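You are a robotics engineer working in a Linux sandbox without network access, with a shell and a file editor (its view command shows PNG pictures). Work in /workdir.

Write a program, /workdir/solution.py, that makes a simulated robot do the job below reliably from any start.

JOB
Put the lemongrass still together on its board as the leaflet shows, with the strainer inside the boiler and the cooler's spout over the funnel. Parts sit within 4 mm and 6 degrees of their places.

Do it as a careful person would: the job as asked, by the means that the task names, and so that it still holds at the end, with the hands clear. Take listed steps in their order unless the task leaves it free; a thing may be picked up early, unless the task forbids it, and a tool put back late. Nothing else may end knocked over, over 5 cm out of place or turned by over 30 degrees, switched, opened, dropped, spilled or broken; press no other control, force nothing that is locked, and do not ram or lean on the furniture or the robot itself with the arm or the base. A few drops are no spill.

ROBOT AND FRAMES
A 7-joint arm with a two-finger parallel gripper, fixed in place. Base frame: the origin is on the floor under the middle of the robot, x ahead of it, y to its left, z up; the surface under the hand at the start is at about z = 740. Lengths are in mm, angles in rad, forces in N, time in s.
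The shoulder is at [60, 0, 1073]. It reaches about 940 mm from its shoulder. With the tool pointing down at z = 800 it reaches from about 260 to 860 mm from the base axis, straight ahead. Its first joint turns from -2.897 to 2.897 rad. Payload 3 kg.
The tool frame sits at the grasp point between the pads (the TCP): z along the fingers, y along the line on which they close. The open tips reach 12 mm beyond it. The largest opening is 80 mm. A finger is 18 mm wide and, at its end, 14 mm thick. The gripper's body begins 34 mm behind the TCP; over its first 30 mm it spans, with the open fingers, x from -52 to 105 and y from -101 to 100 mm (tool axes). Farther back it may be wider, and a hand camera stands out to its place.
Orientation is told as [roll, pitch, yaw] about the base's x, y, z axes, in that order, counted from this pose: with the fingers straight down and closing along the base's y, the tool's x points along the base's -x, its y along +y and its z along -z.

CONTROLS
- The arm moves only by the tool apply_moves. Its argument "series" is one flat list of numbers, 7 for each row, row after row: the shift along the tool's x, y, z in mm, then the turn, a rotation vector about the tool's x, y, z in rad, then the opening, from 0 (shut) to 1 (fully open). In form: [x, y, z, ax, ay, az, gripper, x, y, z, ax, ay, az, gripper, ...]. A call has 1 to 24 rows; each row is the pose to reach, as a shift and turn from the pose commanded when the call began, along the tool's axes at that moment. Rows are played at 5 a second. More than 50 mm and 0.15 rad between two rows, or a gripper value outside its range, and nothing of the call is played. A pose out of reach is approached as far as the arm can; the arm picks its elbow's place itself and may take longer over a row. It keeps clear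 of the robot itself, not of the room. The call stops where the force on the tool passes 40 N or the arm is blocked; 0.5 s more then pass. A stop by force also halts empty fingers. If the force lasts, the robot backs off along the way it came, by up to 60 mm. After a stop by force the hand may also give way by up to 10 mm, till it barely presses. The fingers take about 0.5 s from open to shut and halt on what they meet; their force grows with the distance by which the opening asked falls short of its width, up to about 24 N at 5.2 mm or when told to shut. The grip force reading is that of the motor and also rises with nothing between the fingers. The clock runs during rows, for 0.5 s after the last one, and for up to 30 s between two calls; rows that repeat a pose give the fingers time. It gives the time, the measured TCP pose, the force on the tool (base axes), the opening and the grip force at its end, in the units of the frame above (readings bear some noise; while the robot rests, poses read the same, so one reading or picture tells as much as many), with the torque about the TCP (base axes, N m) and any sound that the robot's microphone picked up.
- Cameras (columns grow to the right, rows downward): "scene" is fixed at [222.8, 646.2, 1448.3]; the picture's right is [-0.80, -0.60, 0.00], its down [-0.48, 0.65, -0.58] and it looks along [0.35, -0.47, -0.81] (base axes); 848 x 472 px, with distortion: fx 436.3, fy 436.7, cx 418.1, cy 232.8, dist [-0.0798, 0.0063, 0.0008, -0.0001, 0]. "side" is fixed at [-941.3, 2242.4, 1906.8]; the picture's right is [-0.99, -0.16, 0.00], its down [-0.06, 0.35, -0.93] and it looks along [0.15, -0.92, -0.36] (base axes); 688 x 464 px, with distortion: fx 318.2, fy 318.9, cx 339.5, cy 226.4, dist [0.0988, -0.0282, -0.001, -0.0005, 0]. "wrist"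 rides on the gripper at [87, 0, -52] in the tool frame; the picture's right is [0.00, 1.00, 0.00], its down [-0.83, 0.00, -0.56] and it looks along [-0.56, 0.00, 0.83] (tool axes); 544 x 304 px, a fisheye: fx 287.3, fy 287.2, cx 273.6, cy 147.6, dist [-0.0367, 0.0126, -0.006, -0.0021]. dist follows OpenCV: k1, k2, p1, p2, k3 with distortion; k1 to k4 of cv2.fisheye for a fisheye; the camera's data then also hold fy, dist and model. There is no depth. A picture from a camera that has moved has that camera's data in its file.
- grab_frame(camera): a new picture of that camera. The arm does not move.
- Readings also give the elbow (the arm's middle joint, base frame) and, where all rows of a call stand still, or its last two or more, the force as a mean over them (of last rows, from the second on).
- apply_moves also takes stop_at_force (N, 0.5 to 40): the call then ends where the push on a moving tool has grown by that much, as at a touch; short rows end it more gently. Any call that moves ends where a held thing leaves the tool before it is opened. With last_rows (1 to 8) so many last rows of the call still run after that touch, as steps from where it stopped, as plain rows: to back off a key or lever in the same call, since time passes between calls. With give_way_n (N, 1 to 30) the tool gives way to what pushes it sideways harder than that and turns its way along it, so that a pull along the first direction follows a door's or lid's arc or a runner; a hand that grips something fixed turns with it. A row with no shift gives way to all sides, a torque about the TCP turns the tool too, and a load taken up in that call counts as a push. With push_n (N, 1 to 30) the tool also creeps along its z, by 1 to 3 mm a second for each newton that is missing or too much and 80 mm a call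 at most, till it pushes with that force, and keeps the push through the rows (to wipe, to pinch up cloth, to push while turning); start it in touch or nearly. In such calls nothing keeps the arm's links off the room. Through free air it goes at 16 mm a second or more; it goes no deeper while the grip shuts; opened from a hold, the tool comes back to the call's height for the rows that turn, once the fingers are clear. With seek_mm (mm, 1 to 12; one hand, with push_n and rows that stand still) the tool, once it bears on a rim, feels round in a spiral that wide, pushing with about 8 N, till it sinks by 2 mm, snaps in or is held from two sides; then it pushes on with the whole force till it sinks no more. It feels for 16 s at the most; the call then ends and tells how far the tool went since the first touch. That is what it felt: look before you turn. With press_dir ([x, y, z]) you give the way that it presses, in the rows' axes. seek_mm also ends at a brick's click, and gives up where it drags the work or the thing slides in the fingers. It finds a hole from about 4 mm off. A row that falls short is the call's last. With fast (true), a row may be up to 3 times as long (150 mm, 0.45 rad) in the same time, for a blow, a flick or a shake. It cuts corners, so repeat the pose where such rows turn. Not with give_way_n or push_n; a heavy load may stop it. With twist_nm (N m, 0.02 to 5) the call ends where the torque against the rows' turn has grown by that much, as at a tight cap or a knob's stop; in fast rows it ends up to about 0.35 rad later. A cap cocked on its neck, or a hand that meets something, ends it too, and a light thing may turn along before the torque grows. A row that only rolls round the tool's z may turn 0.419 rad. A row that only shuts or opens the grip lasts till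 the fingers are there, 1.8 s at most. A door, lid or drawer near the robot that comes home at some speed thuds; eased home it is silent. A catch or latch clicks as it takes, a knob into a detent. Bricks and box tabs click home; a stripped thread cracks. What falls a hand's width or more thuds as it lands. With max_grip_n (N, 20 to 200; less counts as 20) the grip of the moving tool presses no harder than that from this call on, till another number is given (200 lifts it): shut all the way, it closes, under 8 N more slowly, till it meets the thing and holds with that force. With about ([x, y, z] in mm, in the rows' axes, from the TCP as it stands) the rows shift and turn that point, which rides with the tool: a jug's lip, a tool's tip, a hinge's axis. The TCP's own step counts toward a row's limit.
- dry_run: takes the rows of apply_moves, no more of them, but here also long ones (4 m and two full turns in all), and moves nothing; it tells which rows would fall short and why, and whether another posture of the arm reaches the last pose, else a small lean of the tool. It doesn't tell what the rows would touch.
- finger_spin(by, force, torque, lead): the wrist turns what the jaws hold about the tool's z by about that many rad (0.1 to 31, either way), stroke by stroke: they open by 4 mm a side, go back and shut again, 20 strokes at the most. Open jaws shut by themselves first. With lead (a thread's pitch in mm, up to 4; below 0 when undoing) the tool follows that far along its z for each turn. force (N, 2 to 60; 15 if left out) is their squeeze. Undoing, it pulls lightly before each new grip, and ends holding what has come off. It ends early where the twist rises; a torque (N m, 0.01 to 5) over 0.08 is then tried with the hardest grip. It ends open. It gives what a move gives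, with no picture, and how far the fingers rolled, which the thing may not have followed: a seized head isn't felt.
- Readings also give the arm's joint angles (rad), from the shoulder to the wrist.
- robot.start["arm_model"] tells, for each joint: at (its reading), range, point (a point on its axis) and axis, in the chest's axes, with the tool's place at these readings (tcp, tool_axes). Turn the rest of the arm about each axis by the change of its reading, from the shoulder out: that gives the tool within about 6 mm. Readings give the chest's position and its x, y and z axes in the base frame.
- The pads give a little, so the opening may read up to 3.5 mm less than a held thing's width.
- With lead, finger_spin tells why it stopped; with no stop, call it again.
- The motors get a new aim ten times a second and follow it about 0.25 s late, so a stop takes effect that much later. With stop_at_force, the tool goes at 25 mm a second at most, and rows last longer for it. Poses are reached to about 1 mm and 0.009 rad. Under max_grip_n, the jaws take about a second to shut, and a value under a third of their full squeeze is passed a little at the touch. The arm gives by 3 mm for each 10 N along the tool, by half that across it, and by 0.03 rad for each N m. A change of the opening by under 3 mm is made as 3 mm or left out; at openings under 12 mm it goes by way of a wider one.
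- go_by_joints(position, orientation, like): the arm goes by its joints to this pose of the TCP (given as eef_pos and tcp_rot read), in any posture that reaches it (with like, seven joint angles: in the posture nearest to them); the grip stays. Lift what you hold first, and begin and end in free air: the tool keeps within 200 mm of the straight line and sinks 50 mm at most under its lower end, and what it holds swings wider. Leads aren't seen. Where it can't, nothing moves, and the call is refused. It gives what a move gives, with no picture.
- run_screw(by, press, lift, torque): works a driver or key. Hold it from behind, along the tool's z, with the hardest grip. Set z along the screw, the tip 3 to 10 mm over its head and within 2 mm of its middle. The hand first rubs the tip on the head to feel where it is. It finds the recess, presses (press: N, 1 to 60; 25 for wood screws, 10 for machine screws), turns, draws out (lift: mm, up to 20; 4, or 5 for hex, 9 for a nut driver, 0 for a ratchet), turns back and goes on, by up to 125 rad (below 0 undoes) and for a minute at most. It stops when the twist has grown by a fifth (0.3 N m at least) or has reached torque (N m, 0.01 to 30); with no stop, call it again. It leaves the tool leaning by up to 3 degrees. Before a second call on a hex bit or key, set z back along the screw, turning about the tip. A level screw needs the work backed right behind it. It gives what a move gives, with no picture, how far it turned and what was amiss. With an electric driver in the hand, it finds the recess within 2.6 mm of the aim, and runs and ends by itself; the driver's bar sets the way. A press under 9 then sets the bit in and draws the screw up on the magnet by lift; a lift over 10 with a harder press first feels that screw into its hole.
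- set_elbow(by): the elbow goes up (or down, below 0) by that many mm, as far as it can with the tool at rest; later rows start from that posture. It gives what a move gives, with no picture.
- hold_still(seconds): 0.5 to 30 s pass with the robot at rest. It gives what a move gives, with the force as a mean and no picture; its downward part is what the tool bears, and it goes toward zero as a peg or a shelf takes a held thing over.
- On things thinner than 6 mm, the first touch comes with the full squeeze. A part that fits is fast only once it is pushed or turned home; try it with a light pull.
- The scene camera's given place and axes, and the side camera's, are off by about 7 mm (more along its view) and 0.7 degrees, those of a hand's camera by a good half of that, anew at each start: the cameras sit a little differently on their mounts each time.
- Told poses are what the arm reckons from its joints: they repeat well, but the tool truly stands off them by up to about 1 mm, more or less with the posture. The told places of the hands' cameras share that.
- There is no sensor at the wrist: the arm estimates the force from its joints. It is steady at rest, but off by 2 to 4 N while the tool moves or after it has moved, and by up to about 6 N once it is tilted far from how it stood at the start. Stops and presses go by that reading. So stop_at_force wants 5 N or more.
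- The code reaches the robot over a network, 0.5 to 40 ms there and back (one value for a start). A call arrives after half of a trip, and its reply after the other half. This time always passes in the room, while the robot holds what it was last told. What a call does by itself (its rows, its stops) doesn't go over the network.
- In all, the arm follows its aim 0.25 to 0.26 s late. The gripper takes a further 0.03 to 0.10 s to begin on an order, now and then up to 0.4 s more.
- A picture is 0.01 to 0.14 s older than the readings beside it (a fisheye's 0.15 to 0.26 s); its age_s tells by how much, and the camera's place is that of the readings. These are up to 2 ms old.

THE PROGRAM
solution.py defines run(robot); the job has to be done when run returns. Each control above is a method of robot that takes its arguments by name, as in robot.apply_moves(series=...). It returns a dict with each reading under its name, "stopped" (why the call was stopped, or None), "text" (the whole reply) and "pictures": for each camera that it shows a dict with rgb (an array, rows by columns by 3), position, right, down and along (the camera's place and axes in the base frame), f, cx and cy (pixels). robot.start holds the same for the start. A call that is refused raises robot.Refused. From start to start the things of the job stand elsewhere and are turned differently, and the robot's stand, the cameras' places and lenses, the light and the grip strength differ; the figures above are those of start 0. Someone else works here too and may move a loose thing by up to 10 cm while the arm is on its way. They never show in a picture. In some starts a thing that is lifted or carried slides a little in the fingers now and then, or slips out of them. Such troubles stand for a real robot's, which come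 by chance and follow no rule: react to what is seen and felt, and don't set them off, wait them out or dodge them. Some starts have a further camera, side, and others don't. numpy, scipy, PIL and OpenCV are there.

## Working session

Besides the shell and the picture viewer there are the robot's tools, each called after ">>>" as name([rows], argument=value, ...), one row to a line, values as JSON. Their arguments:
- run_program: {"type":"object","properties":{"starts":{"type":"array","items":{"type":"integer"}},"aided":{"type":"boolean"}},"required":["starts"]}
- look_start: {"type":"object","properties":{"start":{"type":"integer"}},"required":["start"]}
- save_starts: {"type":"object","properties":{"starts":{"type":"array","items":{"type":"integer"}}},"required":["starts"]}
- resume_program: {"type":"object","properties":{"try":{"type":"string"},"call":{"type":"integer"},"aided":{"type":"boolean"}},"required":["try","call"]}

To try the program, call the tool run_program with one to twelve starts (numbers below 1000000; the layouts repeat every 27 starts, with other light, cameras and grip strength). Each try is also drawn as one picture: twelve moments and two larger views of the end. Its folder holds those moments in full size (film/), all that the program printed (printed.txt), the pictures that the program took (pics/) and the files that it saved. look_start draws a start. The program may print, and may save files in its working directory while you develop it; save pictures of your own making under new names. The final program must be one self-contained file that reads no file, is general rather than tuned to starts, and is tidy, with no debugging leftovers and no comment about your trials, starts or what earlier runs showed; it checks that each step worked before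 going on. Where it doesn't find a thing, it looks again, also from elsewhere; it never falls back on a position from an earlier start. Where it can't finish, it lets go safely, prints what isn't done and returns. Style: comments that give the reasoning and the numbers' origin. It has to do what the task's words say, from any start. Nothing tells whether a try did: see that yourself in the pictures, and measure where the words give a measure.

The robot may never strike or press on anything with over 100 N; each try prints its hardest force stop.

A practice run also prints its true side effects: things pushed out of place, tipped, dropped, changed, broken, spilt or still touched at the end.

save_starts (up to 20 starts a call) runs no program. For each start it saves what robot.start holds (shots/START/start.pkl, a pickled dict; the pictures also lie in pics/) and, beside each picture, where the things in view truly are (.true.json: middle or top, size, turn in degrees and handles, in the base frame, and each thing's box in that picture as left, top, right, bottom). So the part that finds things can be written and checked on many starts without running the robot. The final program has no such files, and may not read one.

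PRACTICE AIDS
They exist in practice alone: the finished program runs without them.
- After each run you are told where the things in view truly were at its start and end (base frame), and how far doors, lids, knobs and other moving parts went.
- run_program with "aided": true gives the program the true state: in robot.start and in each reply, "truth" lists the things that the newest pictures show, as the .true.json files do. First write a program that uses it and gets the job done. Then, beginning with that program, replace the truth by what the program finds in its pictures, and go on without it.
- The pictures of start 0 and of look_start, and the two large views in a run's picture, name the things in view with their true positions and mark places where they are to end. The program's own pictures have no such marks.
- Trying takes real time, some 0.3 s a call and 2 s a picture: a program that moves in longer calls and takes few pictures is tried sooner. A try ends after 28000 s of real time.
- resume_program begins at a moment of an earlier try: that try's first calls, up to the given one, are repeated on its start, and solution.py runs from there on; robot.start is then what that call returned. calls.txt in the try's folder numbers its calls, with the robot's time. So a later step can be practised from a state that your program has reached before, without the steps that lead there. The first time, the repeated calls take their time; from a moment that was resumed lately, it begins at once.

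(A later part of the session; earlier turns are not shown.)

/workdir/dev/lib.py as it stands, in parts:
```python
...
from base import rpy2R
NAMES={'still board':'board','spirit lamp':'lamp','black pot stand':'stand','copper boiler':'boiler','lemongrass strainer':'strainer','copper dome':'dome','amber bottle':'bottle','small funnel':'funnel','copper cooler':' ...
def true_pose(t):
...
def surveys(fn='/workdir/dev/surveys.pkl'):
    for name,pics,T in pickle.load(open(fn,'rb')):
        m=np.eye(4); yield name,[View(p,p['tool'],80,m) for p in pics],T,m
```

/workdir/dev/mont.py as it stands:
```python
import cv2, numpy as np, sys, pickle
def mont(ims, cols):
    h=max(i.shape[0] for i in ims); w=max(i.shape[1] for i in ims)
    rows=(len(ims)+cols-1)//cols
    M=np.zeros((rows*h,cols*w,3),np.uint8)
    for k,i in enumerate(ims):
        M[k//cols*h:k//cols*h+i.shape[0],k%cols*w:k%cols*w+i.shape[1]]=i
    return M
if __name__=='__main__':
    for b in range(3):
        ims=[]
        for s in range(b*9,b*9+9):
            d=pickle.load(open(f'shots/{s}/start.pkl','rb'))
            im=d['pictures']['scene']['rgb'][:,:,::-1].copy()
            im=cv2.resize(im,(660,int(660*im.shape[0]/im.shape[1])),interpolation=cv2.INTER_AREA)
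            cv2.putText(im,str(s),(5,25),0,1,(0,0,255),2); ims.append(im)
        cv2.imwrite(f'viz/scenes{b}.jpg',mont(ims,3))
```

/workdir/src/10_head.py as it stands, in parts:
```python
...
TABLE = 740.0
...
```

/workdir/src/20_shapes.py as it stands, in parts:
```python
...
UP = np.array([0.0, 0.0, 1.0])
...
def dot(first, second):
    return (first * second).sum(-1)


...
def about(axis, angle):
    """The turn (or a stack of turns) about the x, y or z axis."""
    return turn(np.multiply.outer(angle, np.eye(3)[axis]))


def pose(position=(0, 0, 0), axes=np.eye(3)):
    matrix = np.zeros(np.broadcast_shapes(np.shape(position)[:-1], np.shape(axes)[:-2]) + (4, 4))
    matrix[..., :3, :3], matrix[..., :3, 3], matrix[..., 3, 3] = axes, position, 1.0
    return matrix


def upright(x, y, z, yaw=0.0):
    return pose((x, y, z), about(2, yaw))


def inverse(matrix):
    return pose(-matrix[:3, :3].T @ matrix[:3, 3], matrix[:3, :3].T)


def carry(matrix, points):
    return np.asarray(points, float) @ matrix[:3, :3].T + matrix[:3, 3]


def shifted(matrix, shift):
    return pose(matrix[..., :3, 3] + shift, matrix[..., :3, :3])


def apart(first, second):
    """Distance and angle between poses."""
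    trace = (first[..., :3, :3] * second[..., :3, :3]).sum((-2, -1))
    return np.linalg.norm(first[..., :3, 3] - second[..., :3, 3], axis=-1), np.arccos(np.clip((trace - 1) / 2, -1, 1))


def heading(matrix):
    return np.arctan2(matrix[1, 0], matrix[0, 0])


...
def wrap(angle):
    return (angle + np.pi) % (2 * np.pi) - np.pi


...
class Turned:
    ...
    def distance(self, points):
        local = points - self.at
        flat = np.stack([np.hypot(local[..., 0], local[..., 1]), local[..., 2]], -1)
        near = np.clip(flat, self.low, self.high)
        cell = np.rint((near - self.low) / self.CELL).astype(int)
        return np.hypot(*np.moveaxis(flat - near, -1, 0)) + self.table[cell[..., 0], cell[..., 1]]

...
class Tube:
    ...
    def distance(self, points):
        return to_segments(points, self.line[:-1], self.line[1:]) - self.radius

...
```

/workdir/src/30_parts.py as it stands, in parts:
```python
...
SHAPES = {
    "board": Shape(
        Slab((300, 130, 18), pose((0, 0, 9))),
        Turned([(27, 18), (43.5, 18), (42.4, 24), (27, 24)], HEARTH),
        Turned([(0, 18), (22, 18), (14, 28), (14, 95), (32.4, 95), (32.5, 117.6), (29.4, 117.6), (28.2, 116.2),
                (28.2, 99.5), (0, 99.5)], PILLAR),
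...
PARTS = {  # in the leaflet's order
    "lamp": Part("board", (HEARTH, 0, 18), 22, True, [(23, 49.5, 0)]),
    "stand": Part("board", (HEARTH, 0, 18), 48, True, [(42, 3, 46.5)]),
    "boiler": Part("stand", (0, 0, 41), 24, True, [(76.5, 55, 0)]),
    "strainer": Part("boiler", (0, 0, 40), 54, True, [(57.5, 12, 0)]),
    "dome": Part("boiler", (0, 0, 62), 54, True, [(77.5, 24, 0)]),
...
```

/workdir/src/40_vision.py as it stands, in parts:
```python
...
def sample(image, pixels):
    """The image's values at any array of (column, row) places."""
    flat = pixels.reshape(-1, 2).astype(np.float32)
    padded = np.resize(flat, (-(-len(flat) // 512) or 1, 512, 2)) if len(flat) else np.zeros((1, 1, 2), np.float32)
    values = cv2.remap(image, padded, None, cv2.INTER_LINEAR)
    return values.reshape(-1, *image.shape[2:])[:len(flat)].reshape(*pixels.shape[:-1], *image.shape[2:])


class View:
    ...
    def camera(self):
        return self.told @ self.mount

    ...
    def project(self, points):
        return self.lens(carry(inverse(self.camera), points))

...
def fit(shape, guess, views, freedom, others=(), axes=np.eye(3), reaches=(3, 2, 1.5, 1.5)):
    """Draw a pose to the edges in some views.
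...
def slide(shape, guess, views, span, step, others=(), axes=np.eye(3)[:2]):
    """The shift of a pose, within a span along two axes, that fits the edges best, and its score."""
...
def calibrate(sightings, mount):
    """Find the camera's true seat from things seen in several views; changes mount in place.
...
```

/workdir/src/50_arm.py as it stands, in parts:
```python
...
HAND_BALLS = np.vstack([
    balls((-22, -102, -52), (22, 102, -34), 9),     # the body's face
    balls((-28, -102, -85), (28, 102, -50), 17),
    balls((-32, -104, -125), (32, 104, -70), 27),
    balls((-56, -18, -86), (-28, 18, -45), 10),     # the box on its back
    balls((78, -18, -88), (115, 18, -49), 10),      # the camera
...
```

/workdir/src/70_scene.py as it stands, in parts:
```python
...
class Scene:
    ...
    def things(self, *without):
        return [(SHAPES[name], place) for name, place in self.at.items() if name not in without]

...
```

View /workdir/viz/a.jpg

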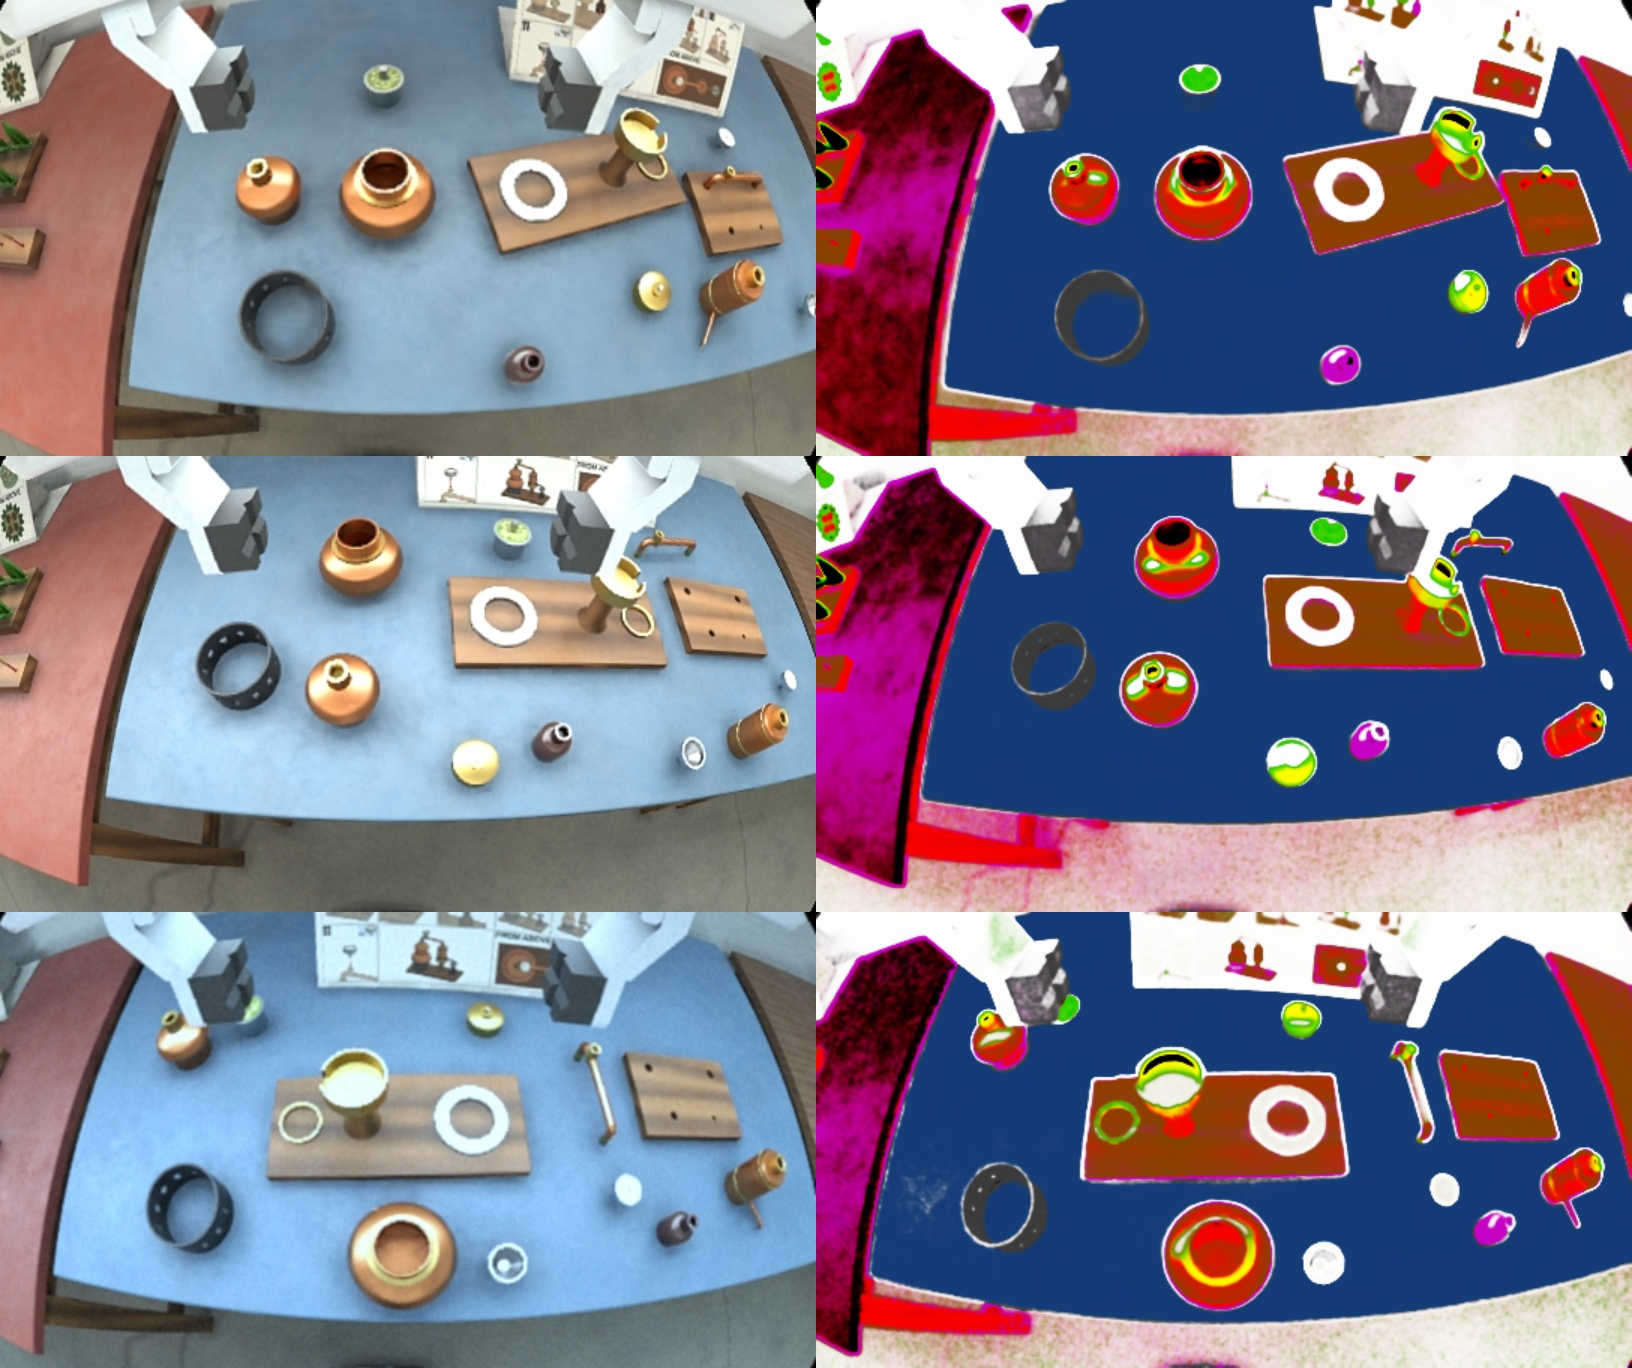

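```bash
cd /workdir && cat > src/45_find.py <<'E'

# ----------------------------------------------------------------------------
# Finding things: patches that are not background propose places, edges confirm them.
# ----------------------------------------------------------------------------

# Middle and spread of the backgrounds' tints, counted from the table's, which takes out the light's colour.
BLUE = (0.0, 0.0, -0.05), (0.06, 0.03, 0.3)
WOOD = (-0.86, -0.03, -0.14), (0.16, 0.025, 0.16)
WOODEN = ("board", "block")
CELL = 5.0


def table_tints(views):
    """The table is the bluest large surface in view."""
    tints = np.vstack([view.tints[view.free > 0][::7] for view in views])
    return np.median(tints[tints[:, 0] > np.percentile(tints[:, 0], 92) - 0.12], axis=0)


def likeness(view, surface, blue):
    """Per pixel, 1 within two spreads of a surface's tints, fading to 0 at three."""
    middle, spread = np.float32(surface)
    return np.clip(3 - np.linalg.norm((view.tints - blue - middle) / spread, axis=-1), 0, 1)


def covered(view, at):
    """1 where the picture shows one of these things."""
    mask = np.zeros(view.free.shape, np.uint8)
    for name, place in at.items():
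        cv2.fillConvexPoly(mask, cv2.convexHull(view.project(carry(place, SHAPES[name].skin)).astype(np.int32)), 1)
    return cv2.dilate(mask, np.ones((5, 5), np.uint8)).astype(np.float32)


@functools.cache
def filling(name):
    """Points spread through a thing."""
    shape = SHAPES[name]
    points = np.random.default_rng(0).uniform(shape.skin.min(0), shape.skin.max(0), (60000, 3))
    return points[shape.distance(points) < 0]


def relief(name, stance, layers, half):
    """Cells (x, y, layer) of a thing's upper surface, and cells as high in a band round it."""
    cells = np.rint(carry(stance, filling(name)) / CELL - [0, 0, 0.5]).astype(int) + [half, half, 0]
    top = np.full((2 * half + 1, 2 * half + 1), -1, np.float32)
    np.maximum.at(top, tuple(cells[:, :2].T), cells[:, 2].clip(0))
    band = np.where(cv2.dilate(top, np.ones((3, 3))) < 0, cv2.dilate(top, np.ones((7, 7))), -1)
    for heights in (top, band):
        places = np.argwhere((heights >= 0) & (heights < layers))
        places = np.random.default_rng(0).permutation(places)[:100]
        yield np.column_stack([places, heights[tuple(places.T)].astype(int)])


class Space:
    """Cells of the room over a rectangle of the table, and where they fall in some views."""

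    def __init__(self, views, blue, frame, half, height):
        self.frame, self.views = frame, views
        lines = [np.arange(0, height + 1, CELL)] + [np.arange(-h, h + 1, CELL) for h in half]
        self.cells = carry(frame, np.stack(np.meshgrid(*lines, indexing="ij"), -1)[..., [1, 2, 0]])
        self.seen = []
        for view in views:
            pixels = view.project(self.cells.reshape(-1, 3)).astype(np.float32)
            inside = np.flatnonzero(sample(view.free, pixels) > 0.99)
            self.seen.append((inside, pixels[inside], likeness(view, BLUE, blue), likeness(view, WOOD, blue)))

    def bare(self, at):
        """For each cell, the share of the views in which it shows the table or the known things' wood."""
        sums = np.zeros((self.cells[..., 0].size, 2), np.float32)
        for view, (inside, pixels, table, wood) in zip(self.views, self.seen):
            counts = 1 - covered(view, {name: at[name] for name in at if name not in WOODEN})
            bare = np.maximum(table, wood * covered(view, {name: at[name] for name in at if name in WOODEN}))
            sums[inside] += sample(np.dstack([bare * counts, counts]), pixels)
        return ((sums[:, 0] + 0.3) / (sums[:, 1] + 0.5)).reshape(self.cells.shape[:3])

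    def propose(self, name, stances, at):
        """Poses for a thing, the likeliest first: where its top hides the background and its surroundings don't.

        stances: for each way of resting, the poses at the origin as it is turned round evenly.
        """
        half = int(np.linalg.norm(SHAPES[name].skin, axis=1).max() / CELL) + 12
        filled = 1 - np.pad(self.bare(at), ((0, 0), (half, half), (half, half)), mode="edge")
        rows, columns = self.cells.shape[1:3]
        found = []
        for turns in stances:
            score = np.zeros((len(turns), rows, columns), np.float32)
            for k, stance in enumerate(turns):
                for cells, weight in zip(relief(name, stance, len(filled), half), (1.0, -0.8)):
                    score[k] += weight / len(cells) * sum(filled[z, x:x + rows, y:y + columns] for x, y, z in cells)
            peaks = (score == ndimage.maximum_filter(score, 5, mode=("wrap", "nearest", "nearest"))) & (score > 0.1)
            found += [(score[k, x, y], (0, x, y), turns[k]) for k, x, y in np.argwhere(peaks)]
        for s, cell, stance in sorted(found, key=lambda entry: -entry[0]):
            place = pose(self.cells[cell], self.frame[:3, :3]) @ stance
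            inside = carry(place, filling(name)[:200])
            if all(np.mean(SHAPES[other].distance(carry(inverse(at[other]), inside)) < 0) < 0.15 for other in at):
                yield s, place


def find_table(views, blue):
    """The table top's frame (x along it, y away from the robot) and half its length and depth."""
    space = Space(views, blue, upright(400, 0, TABLE), (1000, 1300), 0)
    labels, _ = ndimage.label(ndimage.binary_opening(space.bare({})[0] > 0.62, iterations=2))
    top = space.cells[0, labels == np.bincount(labels[labels > 0]).argmax(), :2]
    middle, size, angle = cv2.minAreaRect(top.astype(np.float32))
    yaw = np.radians(angle) + np.pi / 2 * (size[1] > size[0])
    yaw += np.pi * (np.dot(middle, [-np.sin(yaw), np.cos(yaw)]) < 0)
    return upright(*middle, TABLE, yaw), np.array([max(size), min(size)]) / 2
E
cd dev && cat > t_prop.py <<'E'
from lib import *
import time,itertools
R=collections.defaultdict(list)
ORDER=["board","leaflet","block","boiler","dome","stand","cooler","strainer","lamp","bottle","thermometer","funnel","pipe"]
for name,V,T,m in surveys():
    t0=time.time(); blue=table_tints(V); fr,half=find_table(V,blue)
    sg=[[SHAPES[n],p,V,[],[.01]*6] for n,p in T.items() if n in PARTS or n=='board']; calibrate(sg,m)
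    t0=time.time();sp=Space(V,blue,fr,half,130); known={}
    for n in ORDER:
        if n not in T: continue
        rnd=n in PARTS and PARTS[n].round
        st=pose(axes=about(2,np.radians(np.arange(0,360,360 if rnd else 6))))
        P=list(itertools.islice(sp.propose(n,[st],known),100))
        ok=[apart(p,T[n])[0]<(14 if n!='leaflet' else 25) and (rnd or abs(wrap((heading(p)-heading(T[n]))*(2 if n=='block' else 1)))<0.3) for s,p in P]
        k=ok.index(True) if any(ok) else -1
        R[n].append((k,round(float(P[k][0])*100),round(float(apart(P[k][1],T[n])[0]))) if P else None)
        known[n]=T[n]
    print('%.0fs'%(time.time()-t0),end=' ')
print()
for n,r in R.items(): print(n,' '.join(('%d/%d/%d'%x if x[0]>=0 else 'X') if x else '-' for x in r))
E
python3 t_prop.py
```

```text
5s 4s 4s 5s 4s 4s 4s 4s 4s 4s 3s 4s 4s 5s 6s 5s 5s 6s 6s 6s 6s 
board 0/83/7 0/81/3 0/81/1 0/83/3 0/81/6 0/82/5 0/81/3 0/79/2 0/80/1 0/84/6 0/84/3 0/75/1 0/85/4 0/80/1 0/86/3 0/84/1 0/80/0 1/86/3 1/74/1 0/83/1 0/85/3
leaflet X 0/66/23 0/60/17 0/63/17 1/57/16 0/64/17 0/61/25 0/68/22 0/67/20 0/63/18 0/64/18 0/64/13 0/67/11 2/67/14 0/67/22 0/67/11 X 0/63/24 0/68/14
block 0/68/6 0/67/5 0/78/4 0/76/3 0/77/12 0/74/3 0/80/2 0/74/3 0/81/4 0/75/3 0/65/10 0/74/3 0/79/5 0/76/2 0/78/4 0/84/6 0/80/5 0/84/1 0/78/2 0/79/1 0/77/3
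boiler 0/81/3 0/82/3 0/74/3 0/75/2 0/78/10 0/74/3 0/82/2 0/81/1 0/82/3 0/81/4 0/68/5 0/82/2 0/81/2 0/83/3 0/81/2 0/80/3 0/81/2 0/84/2 0/83/1 0/84/0 0/81/2
dome 0/80/4 0/72/2 0/77/3 0/74/3 0/68/14 0/73/3 0/79/3 0/67/4 0/72/2 0/78/1 0/72/2 0/72/1 0/74/2 0/74/8 0/71/4 0/69/3 0/75/2 0/77/2 0/70/3 0/70/1 0/78/2
stand 0/54/6 0/56/1 0/51/5 0/53/9 0/49/12 0/58/3 0/52/6 0/53/3 0/64/6 0/61/5 0/54/2 0/50/7 0/57/6 0/57/7 0/61/2 0/54/7 0/57/4 0/60/4 0/59/2 0/57/3 0/57/4
cooler 0/73/7 4/66/2 1/69/2 0/73/2 0/70/6 9/62/4 6/68/1 0/64/2 2/70/2 0/73/1 0/66/4 0/71/2 0/72/2 0/71/2 2/65/1 0/68/4 0/69/1 0/74/3 0/70/2 0/66/1 0/77/2
strainer 0/85/4 0/87/0 0/79/2 0/84/4 0/73/7 0/86/1 0/87/1 0/87/2 0/85/3 0/74/3 0/84/3 0/86/1 0/82/2 0/87/1 0/82/2 0/83/1 0/85/0 0/85/3 0/80/3 0/88/1 0/75/3
lamp 0/81/1 0/87/2 0/84/2 0/85/5 0/86/5 0/85/1 0/85/2 0/80/3 0/87/2 0/84/2 0/81/1 0/83/2 0/84/1 0/84/2 0/87/1 0/88/0 0/88/2 0/80/2 0/84/4 0/83/4 0/84/2
bottle 0/67/5 0/67/3 0/72/2 1/75/0 0/77/4 0/66/3 0/74/4 0/73/4 0/73/3 0/78/4 0/74/1 0/71/1 0/75/4 0/70/1 0/76/2 1/74/1 1/68/5 0/75/5 0/71/5 0/76/3 0/76/0
thermometer 1/69/6 1/70/5 1/75/3 1/82/2 1/70/5 1/75/4 0/81/4 1/76/3 1/78/3 1/66/7 1/70/3 0/81/1 1/82/3 0/80/1 1/77/4 1/83/2 1/78/2 1/82/2 1/75/4 1/73/3 1/73/7
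funnel 0/62/2 0/54/4 0/74/5 0/81/1 0/64/8 0/68/3 0/63/2 0/74/1 0/71/3 0/69/1 0/72/1 0/67/2 0/75/3 0/71/2 0/70/3 0/79/1 0/76/1 0/73/3 0/68/1 0/75/3 0/74/3
pipe X 5/44/11 0/72/2 0/79/5 0/74/7 0/60/5 0/76/2 0/73/4 0/82/1 0/80/7 0/72/1 0/59/4 0/84/2 0/60/4 0/72/2 0/73/3 0/74/3 0/85/1 0/72/1 0/73/4 0/82/3
```

```bash
cd /workdir/dev && cat > t_ver.py <<'E'
from lib import *
import time,itertools
R=collections.defaultdict(list)
ORDER=["board","leaflet","block","boiler","dome","stand","cooler","strainer","lamp","bottle","thermometer","funnel","pipe"]
def nearest(views,name,place,count=4):
    P=carry(place,SHAPES[name].skin[::10])
    merit=[np.mean(sample(v.free,v.project(P))>0.99)/np.linalg.norm(P.mean(0)-v.camera[:3,3]) for v in views]
    return [views[k] for k in np.argsort(merit)[::-1][:count] if merit[k]>0]
def verify(n,p,V,known):
    sh=SHAPES[n]; oth=[(SHAPES[k],q) for k,q in known.items()]; vs=nearest(V,n,p)
    if not vs: return p,0
    rnd=n in PARTS and PARTS[n].round
    if 'block' in known and SHAPES['block'].distance(carry(inverse(known['block']),p[:3,3]+[0,0,8]))<0: p=shifted(p,UP*4)
    span=24 if n=='leaflet' else 12
    p,_=slide(sh,p,vs,span,span/8,oth)
    return fit(sh,p,vs,[4,4,0,0,0,0 if rnd else 0.1],oth,reaches=(3,2,1.5) if rnd else (6,4,3,2,1.5))
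for name,V,T,m in surveys():
    t0=time.time(); blue=table_tints(V); fr,half=find_table(V,blue)
    sp=Space(V,blue,fr,half,130); known={}
    for n in ORDER:
        if n not in T: continue
        rnd=n in PARTS and PARTS[n].round
        st=pose(axes=about(2,np.radians(np.arange(0,360,360 if rnd else 6))))
        C=[verify(n,p,V,known) for s,p in itertools.islice(sp.propose(n,[st],known),8)]
        ok=[apart(p,T[n])[0]<10 and (rnd or abs(wrap((heading(p)-heading(T[n]))*(2 if n=='block' else 1)))<0.1) for p,s in C]
        R[n].append((100*max([s for (p,s),o in zip(C,ok) if o]+[0]),100*max([s for (p,s),o in zip(C,ok) if not o]+[0])))
        known[n]=T[n]
        if n=='board':
            p=max(C,key=lambda c:c[1])[0]; sg=[[SHAPES[n],p,V,[],[8,8,0.3,0,0,.05]]]
            for _ in range(2): calibrate(sg,m)
        if n=='block':
            sg=[[SHAPES[k],known[k],V,[],[8,8,0.3,0,0,.05]] for k in ('board','block')]; calibrate(sg,m)
    print('%.0fs'%(time.time()-t0),end=' ')
print()
for n,r in R.items(): print('%-6s'%n[:6],' '.join('%2d/%2d'%x for x in r))
E
python3 t_ver.py
```

```text
14s 14s 13s 12s 13s 14s 14s 14s 13s 14s 13s 13s 14s 13s 14s 14s 14s 14s 14s 13s 13s 
board  43/25 49/22 53/21 51/16  0/52 61/26 48/21 48/26 42/16 33/19 54/22 54/21 55/21 58/24 71/24 64/19 76/37 50/21 51/28 76/34 50/25
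leafle 67/42  0/77  0/55 69/36  0/40 74/16 74/51 26/41 62/20 79/14 82/19 73/24 68/19 75/29 78/20 68/16 83/44 82/49 40/24
block  81/21  0/80  0/73 74/16 82/16 91/19 82/15 67/10 64/10 84/13 61/14 66/19 93/15 95/18 89/40 86/16 90/19 95/16 95/20 90/17 93/14
boiler 75/25 61/23  0/67 55/21 37/25 74/26 60/20 44/17 53/19 60/22 48/18 62/25 80/27 85/23 78/23 81/21 80/27 79/30 87/29 84/23 61/27
dome   73/25 44/25 61/27 60/18  0/23 67/26 61/24 53/19 57/20 67/21 61/24 64/27 80/20 83/29 80/30 76/21 81/24 78/23 78/28 80/24 78/25
stand  64/19 44/16 56/23 43/12 18/25 61/25 48/16 49/15 36/13 55/22 41/26 31/16 67/23 57/16 61/21 75/17 65/22 70/15 71/25 73/28 58/19
cooler 60/55 59/58  0/56 64/58 53/51  0/65 59/56 63/56 62/57 77/70 59/59 72/67 82/77 86/84 82/77 83/79 83/78 83/75 85/81 83/77 85/78
strain 68/29 66/24  0/68 67/24 47/23 80/28 64/24 65/17 66/23 76/24 61/21 59/26 75/27 79/27 82/25 77/31 82/27 86/32 74/25 85/26 78/25
lamp   57/34 67/27 55/37 71/25 34/26 81/36 71/24 59/27 47/23 83/33 48/25 57/25 81/27 82/25 75/33 75/35 75/31 78/31 83/29 86/36 83/27
bottle 57/31 62/24 65/35 54/32 54/30 67/46 53/27 40/40 39/29 60/30 38/29 58/31 76/38 76/37 71/37 73/30 81/40 69/34 83/44 82/40 69/36
thermo 49/55 42/47  0/57 44/50 40/49 52/44 49/46 40/47 39/54 57/46 38/40 59/60 58/62 71/51 64/61 74/58 63/68 60/53 73/63 67/55 77/61
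funnel 60/26 46/32 51/32 58/35 51/27 69/39 56/16 59/36 51/36 67/27 48/23 65/28 76/23 76/48 75/22 81/45 77/40 74/34 87/48 80/41 80/22
pipe   59/30 31/29  0/65 60/42 63/43 74/54 49/34 48/39 58/34 59/42 56/33 60/46 74/44 82/61 75/56 65/33 81/49 65/44 89/48 79/52 70/39
```

```bash
cd /workdir && grep -h -E "^[a-z]+ call|short" runs/012_start{7,11,16,17}/log.txt | paste -sd' ' | sed 's/ call [0-9]*//g; s/  */ /g; s/rel ([^)]*)//g' | cut -c1-1500; echo; sed -n 1,24p runs/012_start7/log.txt | cut -c1-200; grep -n -B3 -A3 "locate board False" runs/01*/log.txt | cut -c1-170 | head -40; python3 -c "
import sys; sys.path.insert(0,'dev')
from lib import *
print(len(HAND_BALLS),{n:len(s.skin) for n,s in SHAPES.items()})"
```

```text
lamp short 1.4  0 stand short 1.7  0 boiler short -0.8  0 strainer short -1.1  0 dome short -0.9  0 bottle short 2.7  0 funnel short 2.3  0 cooler short 1.1  0 pipe short 4.6  0 thermometer short 9.5  0 lamp short 1.7  0 stand short 2.1  0 boiler TROUBLE the arm stopped short (stopped in row 6: the held thing left the tool; the commanded pose is now the measured one) tool (415.9 425.2 878.3) short -1.2  0 strainer short -1.5  0 dome TROUBLE the arm stopped short (stopped in row 6: the held thing left the tool; the commanded pose is now the measured one) tool (306.1 626.5 876.2) short -0.5  0 bottle short 0.1  15 funnel short 21.7  96 cooler short 1.1  0 pipe short 4.0  0 thermometer short 8.7  0 lamp short 2.1  0 stand short 2.3  0 boiler short -0.9  0 strainer short -0.7  0 dome short -0.5  0 bottle short -2.0  18 funnel short 22.7  61 cooler short 1.5  0 pipe short 3.7  0 thermometer short 9.3  0 lamp short 1.9  0 stand short 0.8  0 boiler TROUBLE the arm stopped short (stopped in row 12: the held thing left the tool; the commanded pose is now the measured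 one) tool (283.9 354.9 951.5) strainer dome bottle short 0.3  0 funnel short 2.6  0 cooler short 0.7  0 pipe thermometer

mount (-2.5 1.9 -1.6) (0.1 0.3 0.0) boar(-0.8 -1.0 0.3) lamp(0.0 -1.2 0.0) stan(0.3 -1.8 0.1) boil(-0.8 -1.3 0.1) stra(-0.3 -0.6 0.5) dome(-0.5 -0.6 -0.5) bott(-0.7 -0.8 -0.1) funn(-0.6 -0.5 -0.1) coo
lamp call 31
   locate lamp True 0.79 moved (-0.7 0.1 -0.0) err (-0.7 -1.1 0.0)  tilt 0
   locate lamp True 0.45 moved (-0.1 -0.2 -0.0) err (-0.8 -1.2 0.0)  tilt 0
   hand True 0.74 slid (-1.3 -0.5 -0.2) (0.1 -0.7 0.0) err (-0.4 0.5 -0.5) tilt 0 w 48.2
   lean 0 t 74.4
   hand True 0.53 slid (-0.4 0.8 0.7) (0.0 -0.1 0.0) err (-1.9 -0.3 0.6) tilt 1 w 48.2
   locate board True 0.52 moved (-0.3 -0.2 -0.0) err (-1.1 -1.2 0.3) yaw -0.3 tilt 0
      call 48 t 90.0 stopped in row 8: force F [-0.3, 1.3, -0.3] w 48.2
   locate lamp True 0.76 moved (-0.1 -0.2 0.0) err (-2.0 -0.6 -1.7)  tilt 0
   short 1.4 rel (-84.9 1.6 18.0) 0
stand call 51
   locate stand True 0.64 moved (-1.1 0.3 0.0) err (-0.8 -1.5 0.1)  tilt 0
   locate stand True 0.52 moved (-0.1 0.1 0.0) err (-0.9 -1.4 0.1)  tilt 0
   hand True 0.71 slid (0.1 -0.4 -0.4) (0.1 -0.6 0.0) err (-1.4 -0.7 1.6) tilt 1 w 3.4
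   lean 0 t 110.3
   hand True 0.76 slid (-0.2 -0.2 0.6) (-0.1 -0.1 -0.0) err (-1.8 0.6 0.8) tilt 1 w 3.4
   locate board True 0.68 moved (0.7 0.6 -0.0) err (-0.3 -0.6 0.3) yaw -0.6 tilt 0
      call 68 t 124.7 stopped in row 7: force F [-0.3, 0.7, -0.9] w 3.4
   locate stand True 0.49 moved (0.3 0.0 0.0) err (-0.5 0.1 -1.7)  tilt 0
   short 1.7 rel (-84.9 1.6 18.0) 0
boiler call 71
   locate boiler True 0.82 moved (-0.0 -0.0 -0.0) err (-0.8 -1.3 0.1)  tilt 0
   locate boiler True 0.43 moved (-0.5 0.9 -0.0) err (-1.3 -0.4 0.1)  tilt 0
runs/012_start18/log.txt-55-   hand True 0.74 slid (0.4 -0.1 -0.6) (-0.2 -0.8 -0.0) err (-1.2 -0.1 0.4) tilt 1 w 18.2
runs/012_start18/log.txt-56-   lean 10 t 248.5
runs/012_start18/log.txt-57-   hand True 0.40 slid (0.9 -0.0 0.0) (-0.1 0.9 -0.0) err (0.2 -2.2 1.0) tilt 1 w 18.2
runs/012_start18/log.txt:58:   locate board False 0.28 moved (0.0 0.0 0.0) err (-1.0 0.2 -0.2) yaw 0.2 tilt 0
runs/012_start18/log.txt-59-      call 146 t 259.1 stopped in row 5: force F [0.8, -0.9, 1.9] w 18.2
runs/012_start18/log.txt-60-   locate bottle True 0.66 moved (-1.5 -1.4 0.0) err (-0.9 -0.5 -2.0)  tilt 0
runs/012_start18/log.txt-61-   short 6.5 rel (111.8 1.1 18.0) 0
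198 {'board': 1953, 'lamp': 288, 'stand': 562, 'boiler': 722, 'strainer': 417, 'dome': 335, 'bottle': 272, 'funnel': 283, 'cooler': 452, 'pipe': 435, 'thermometer': 218, 'block': 456, 'leaflet': 1056}
```

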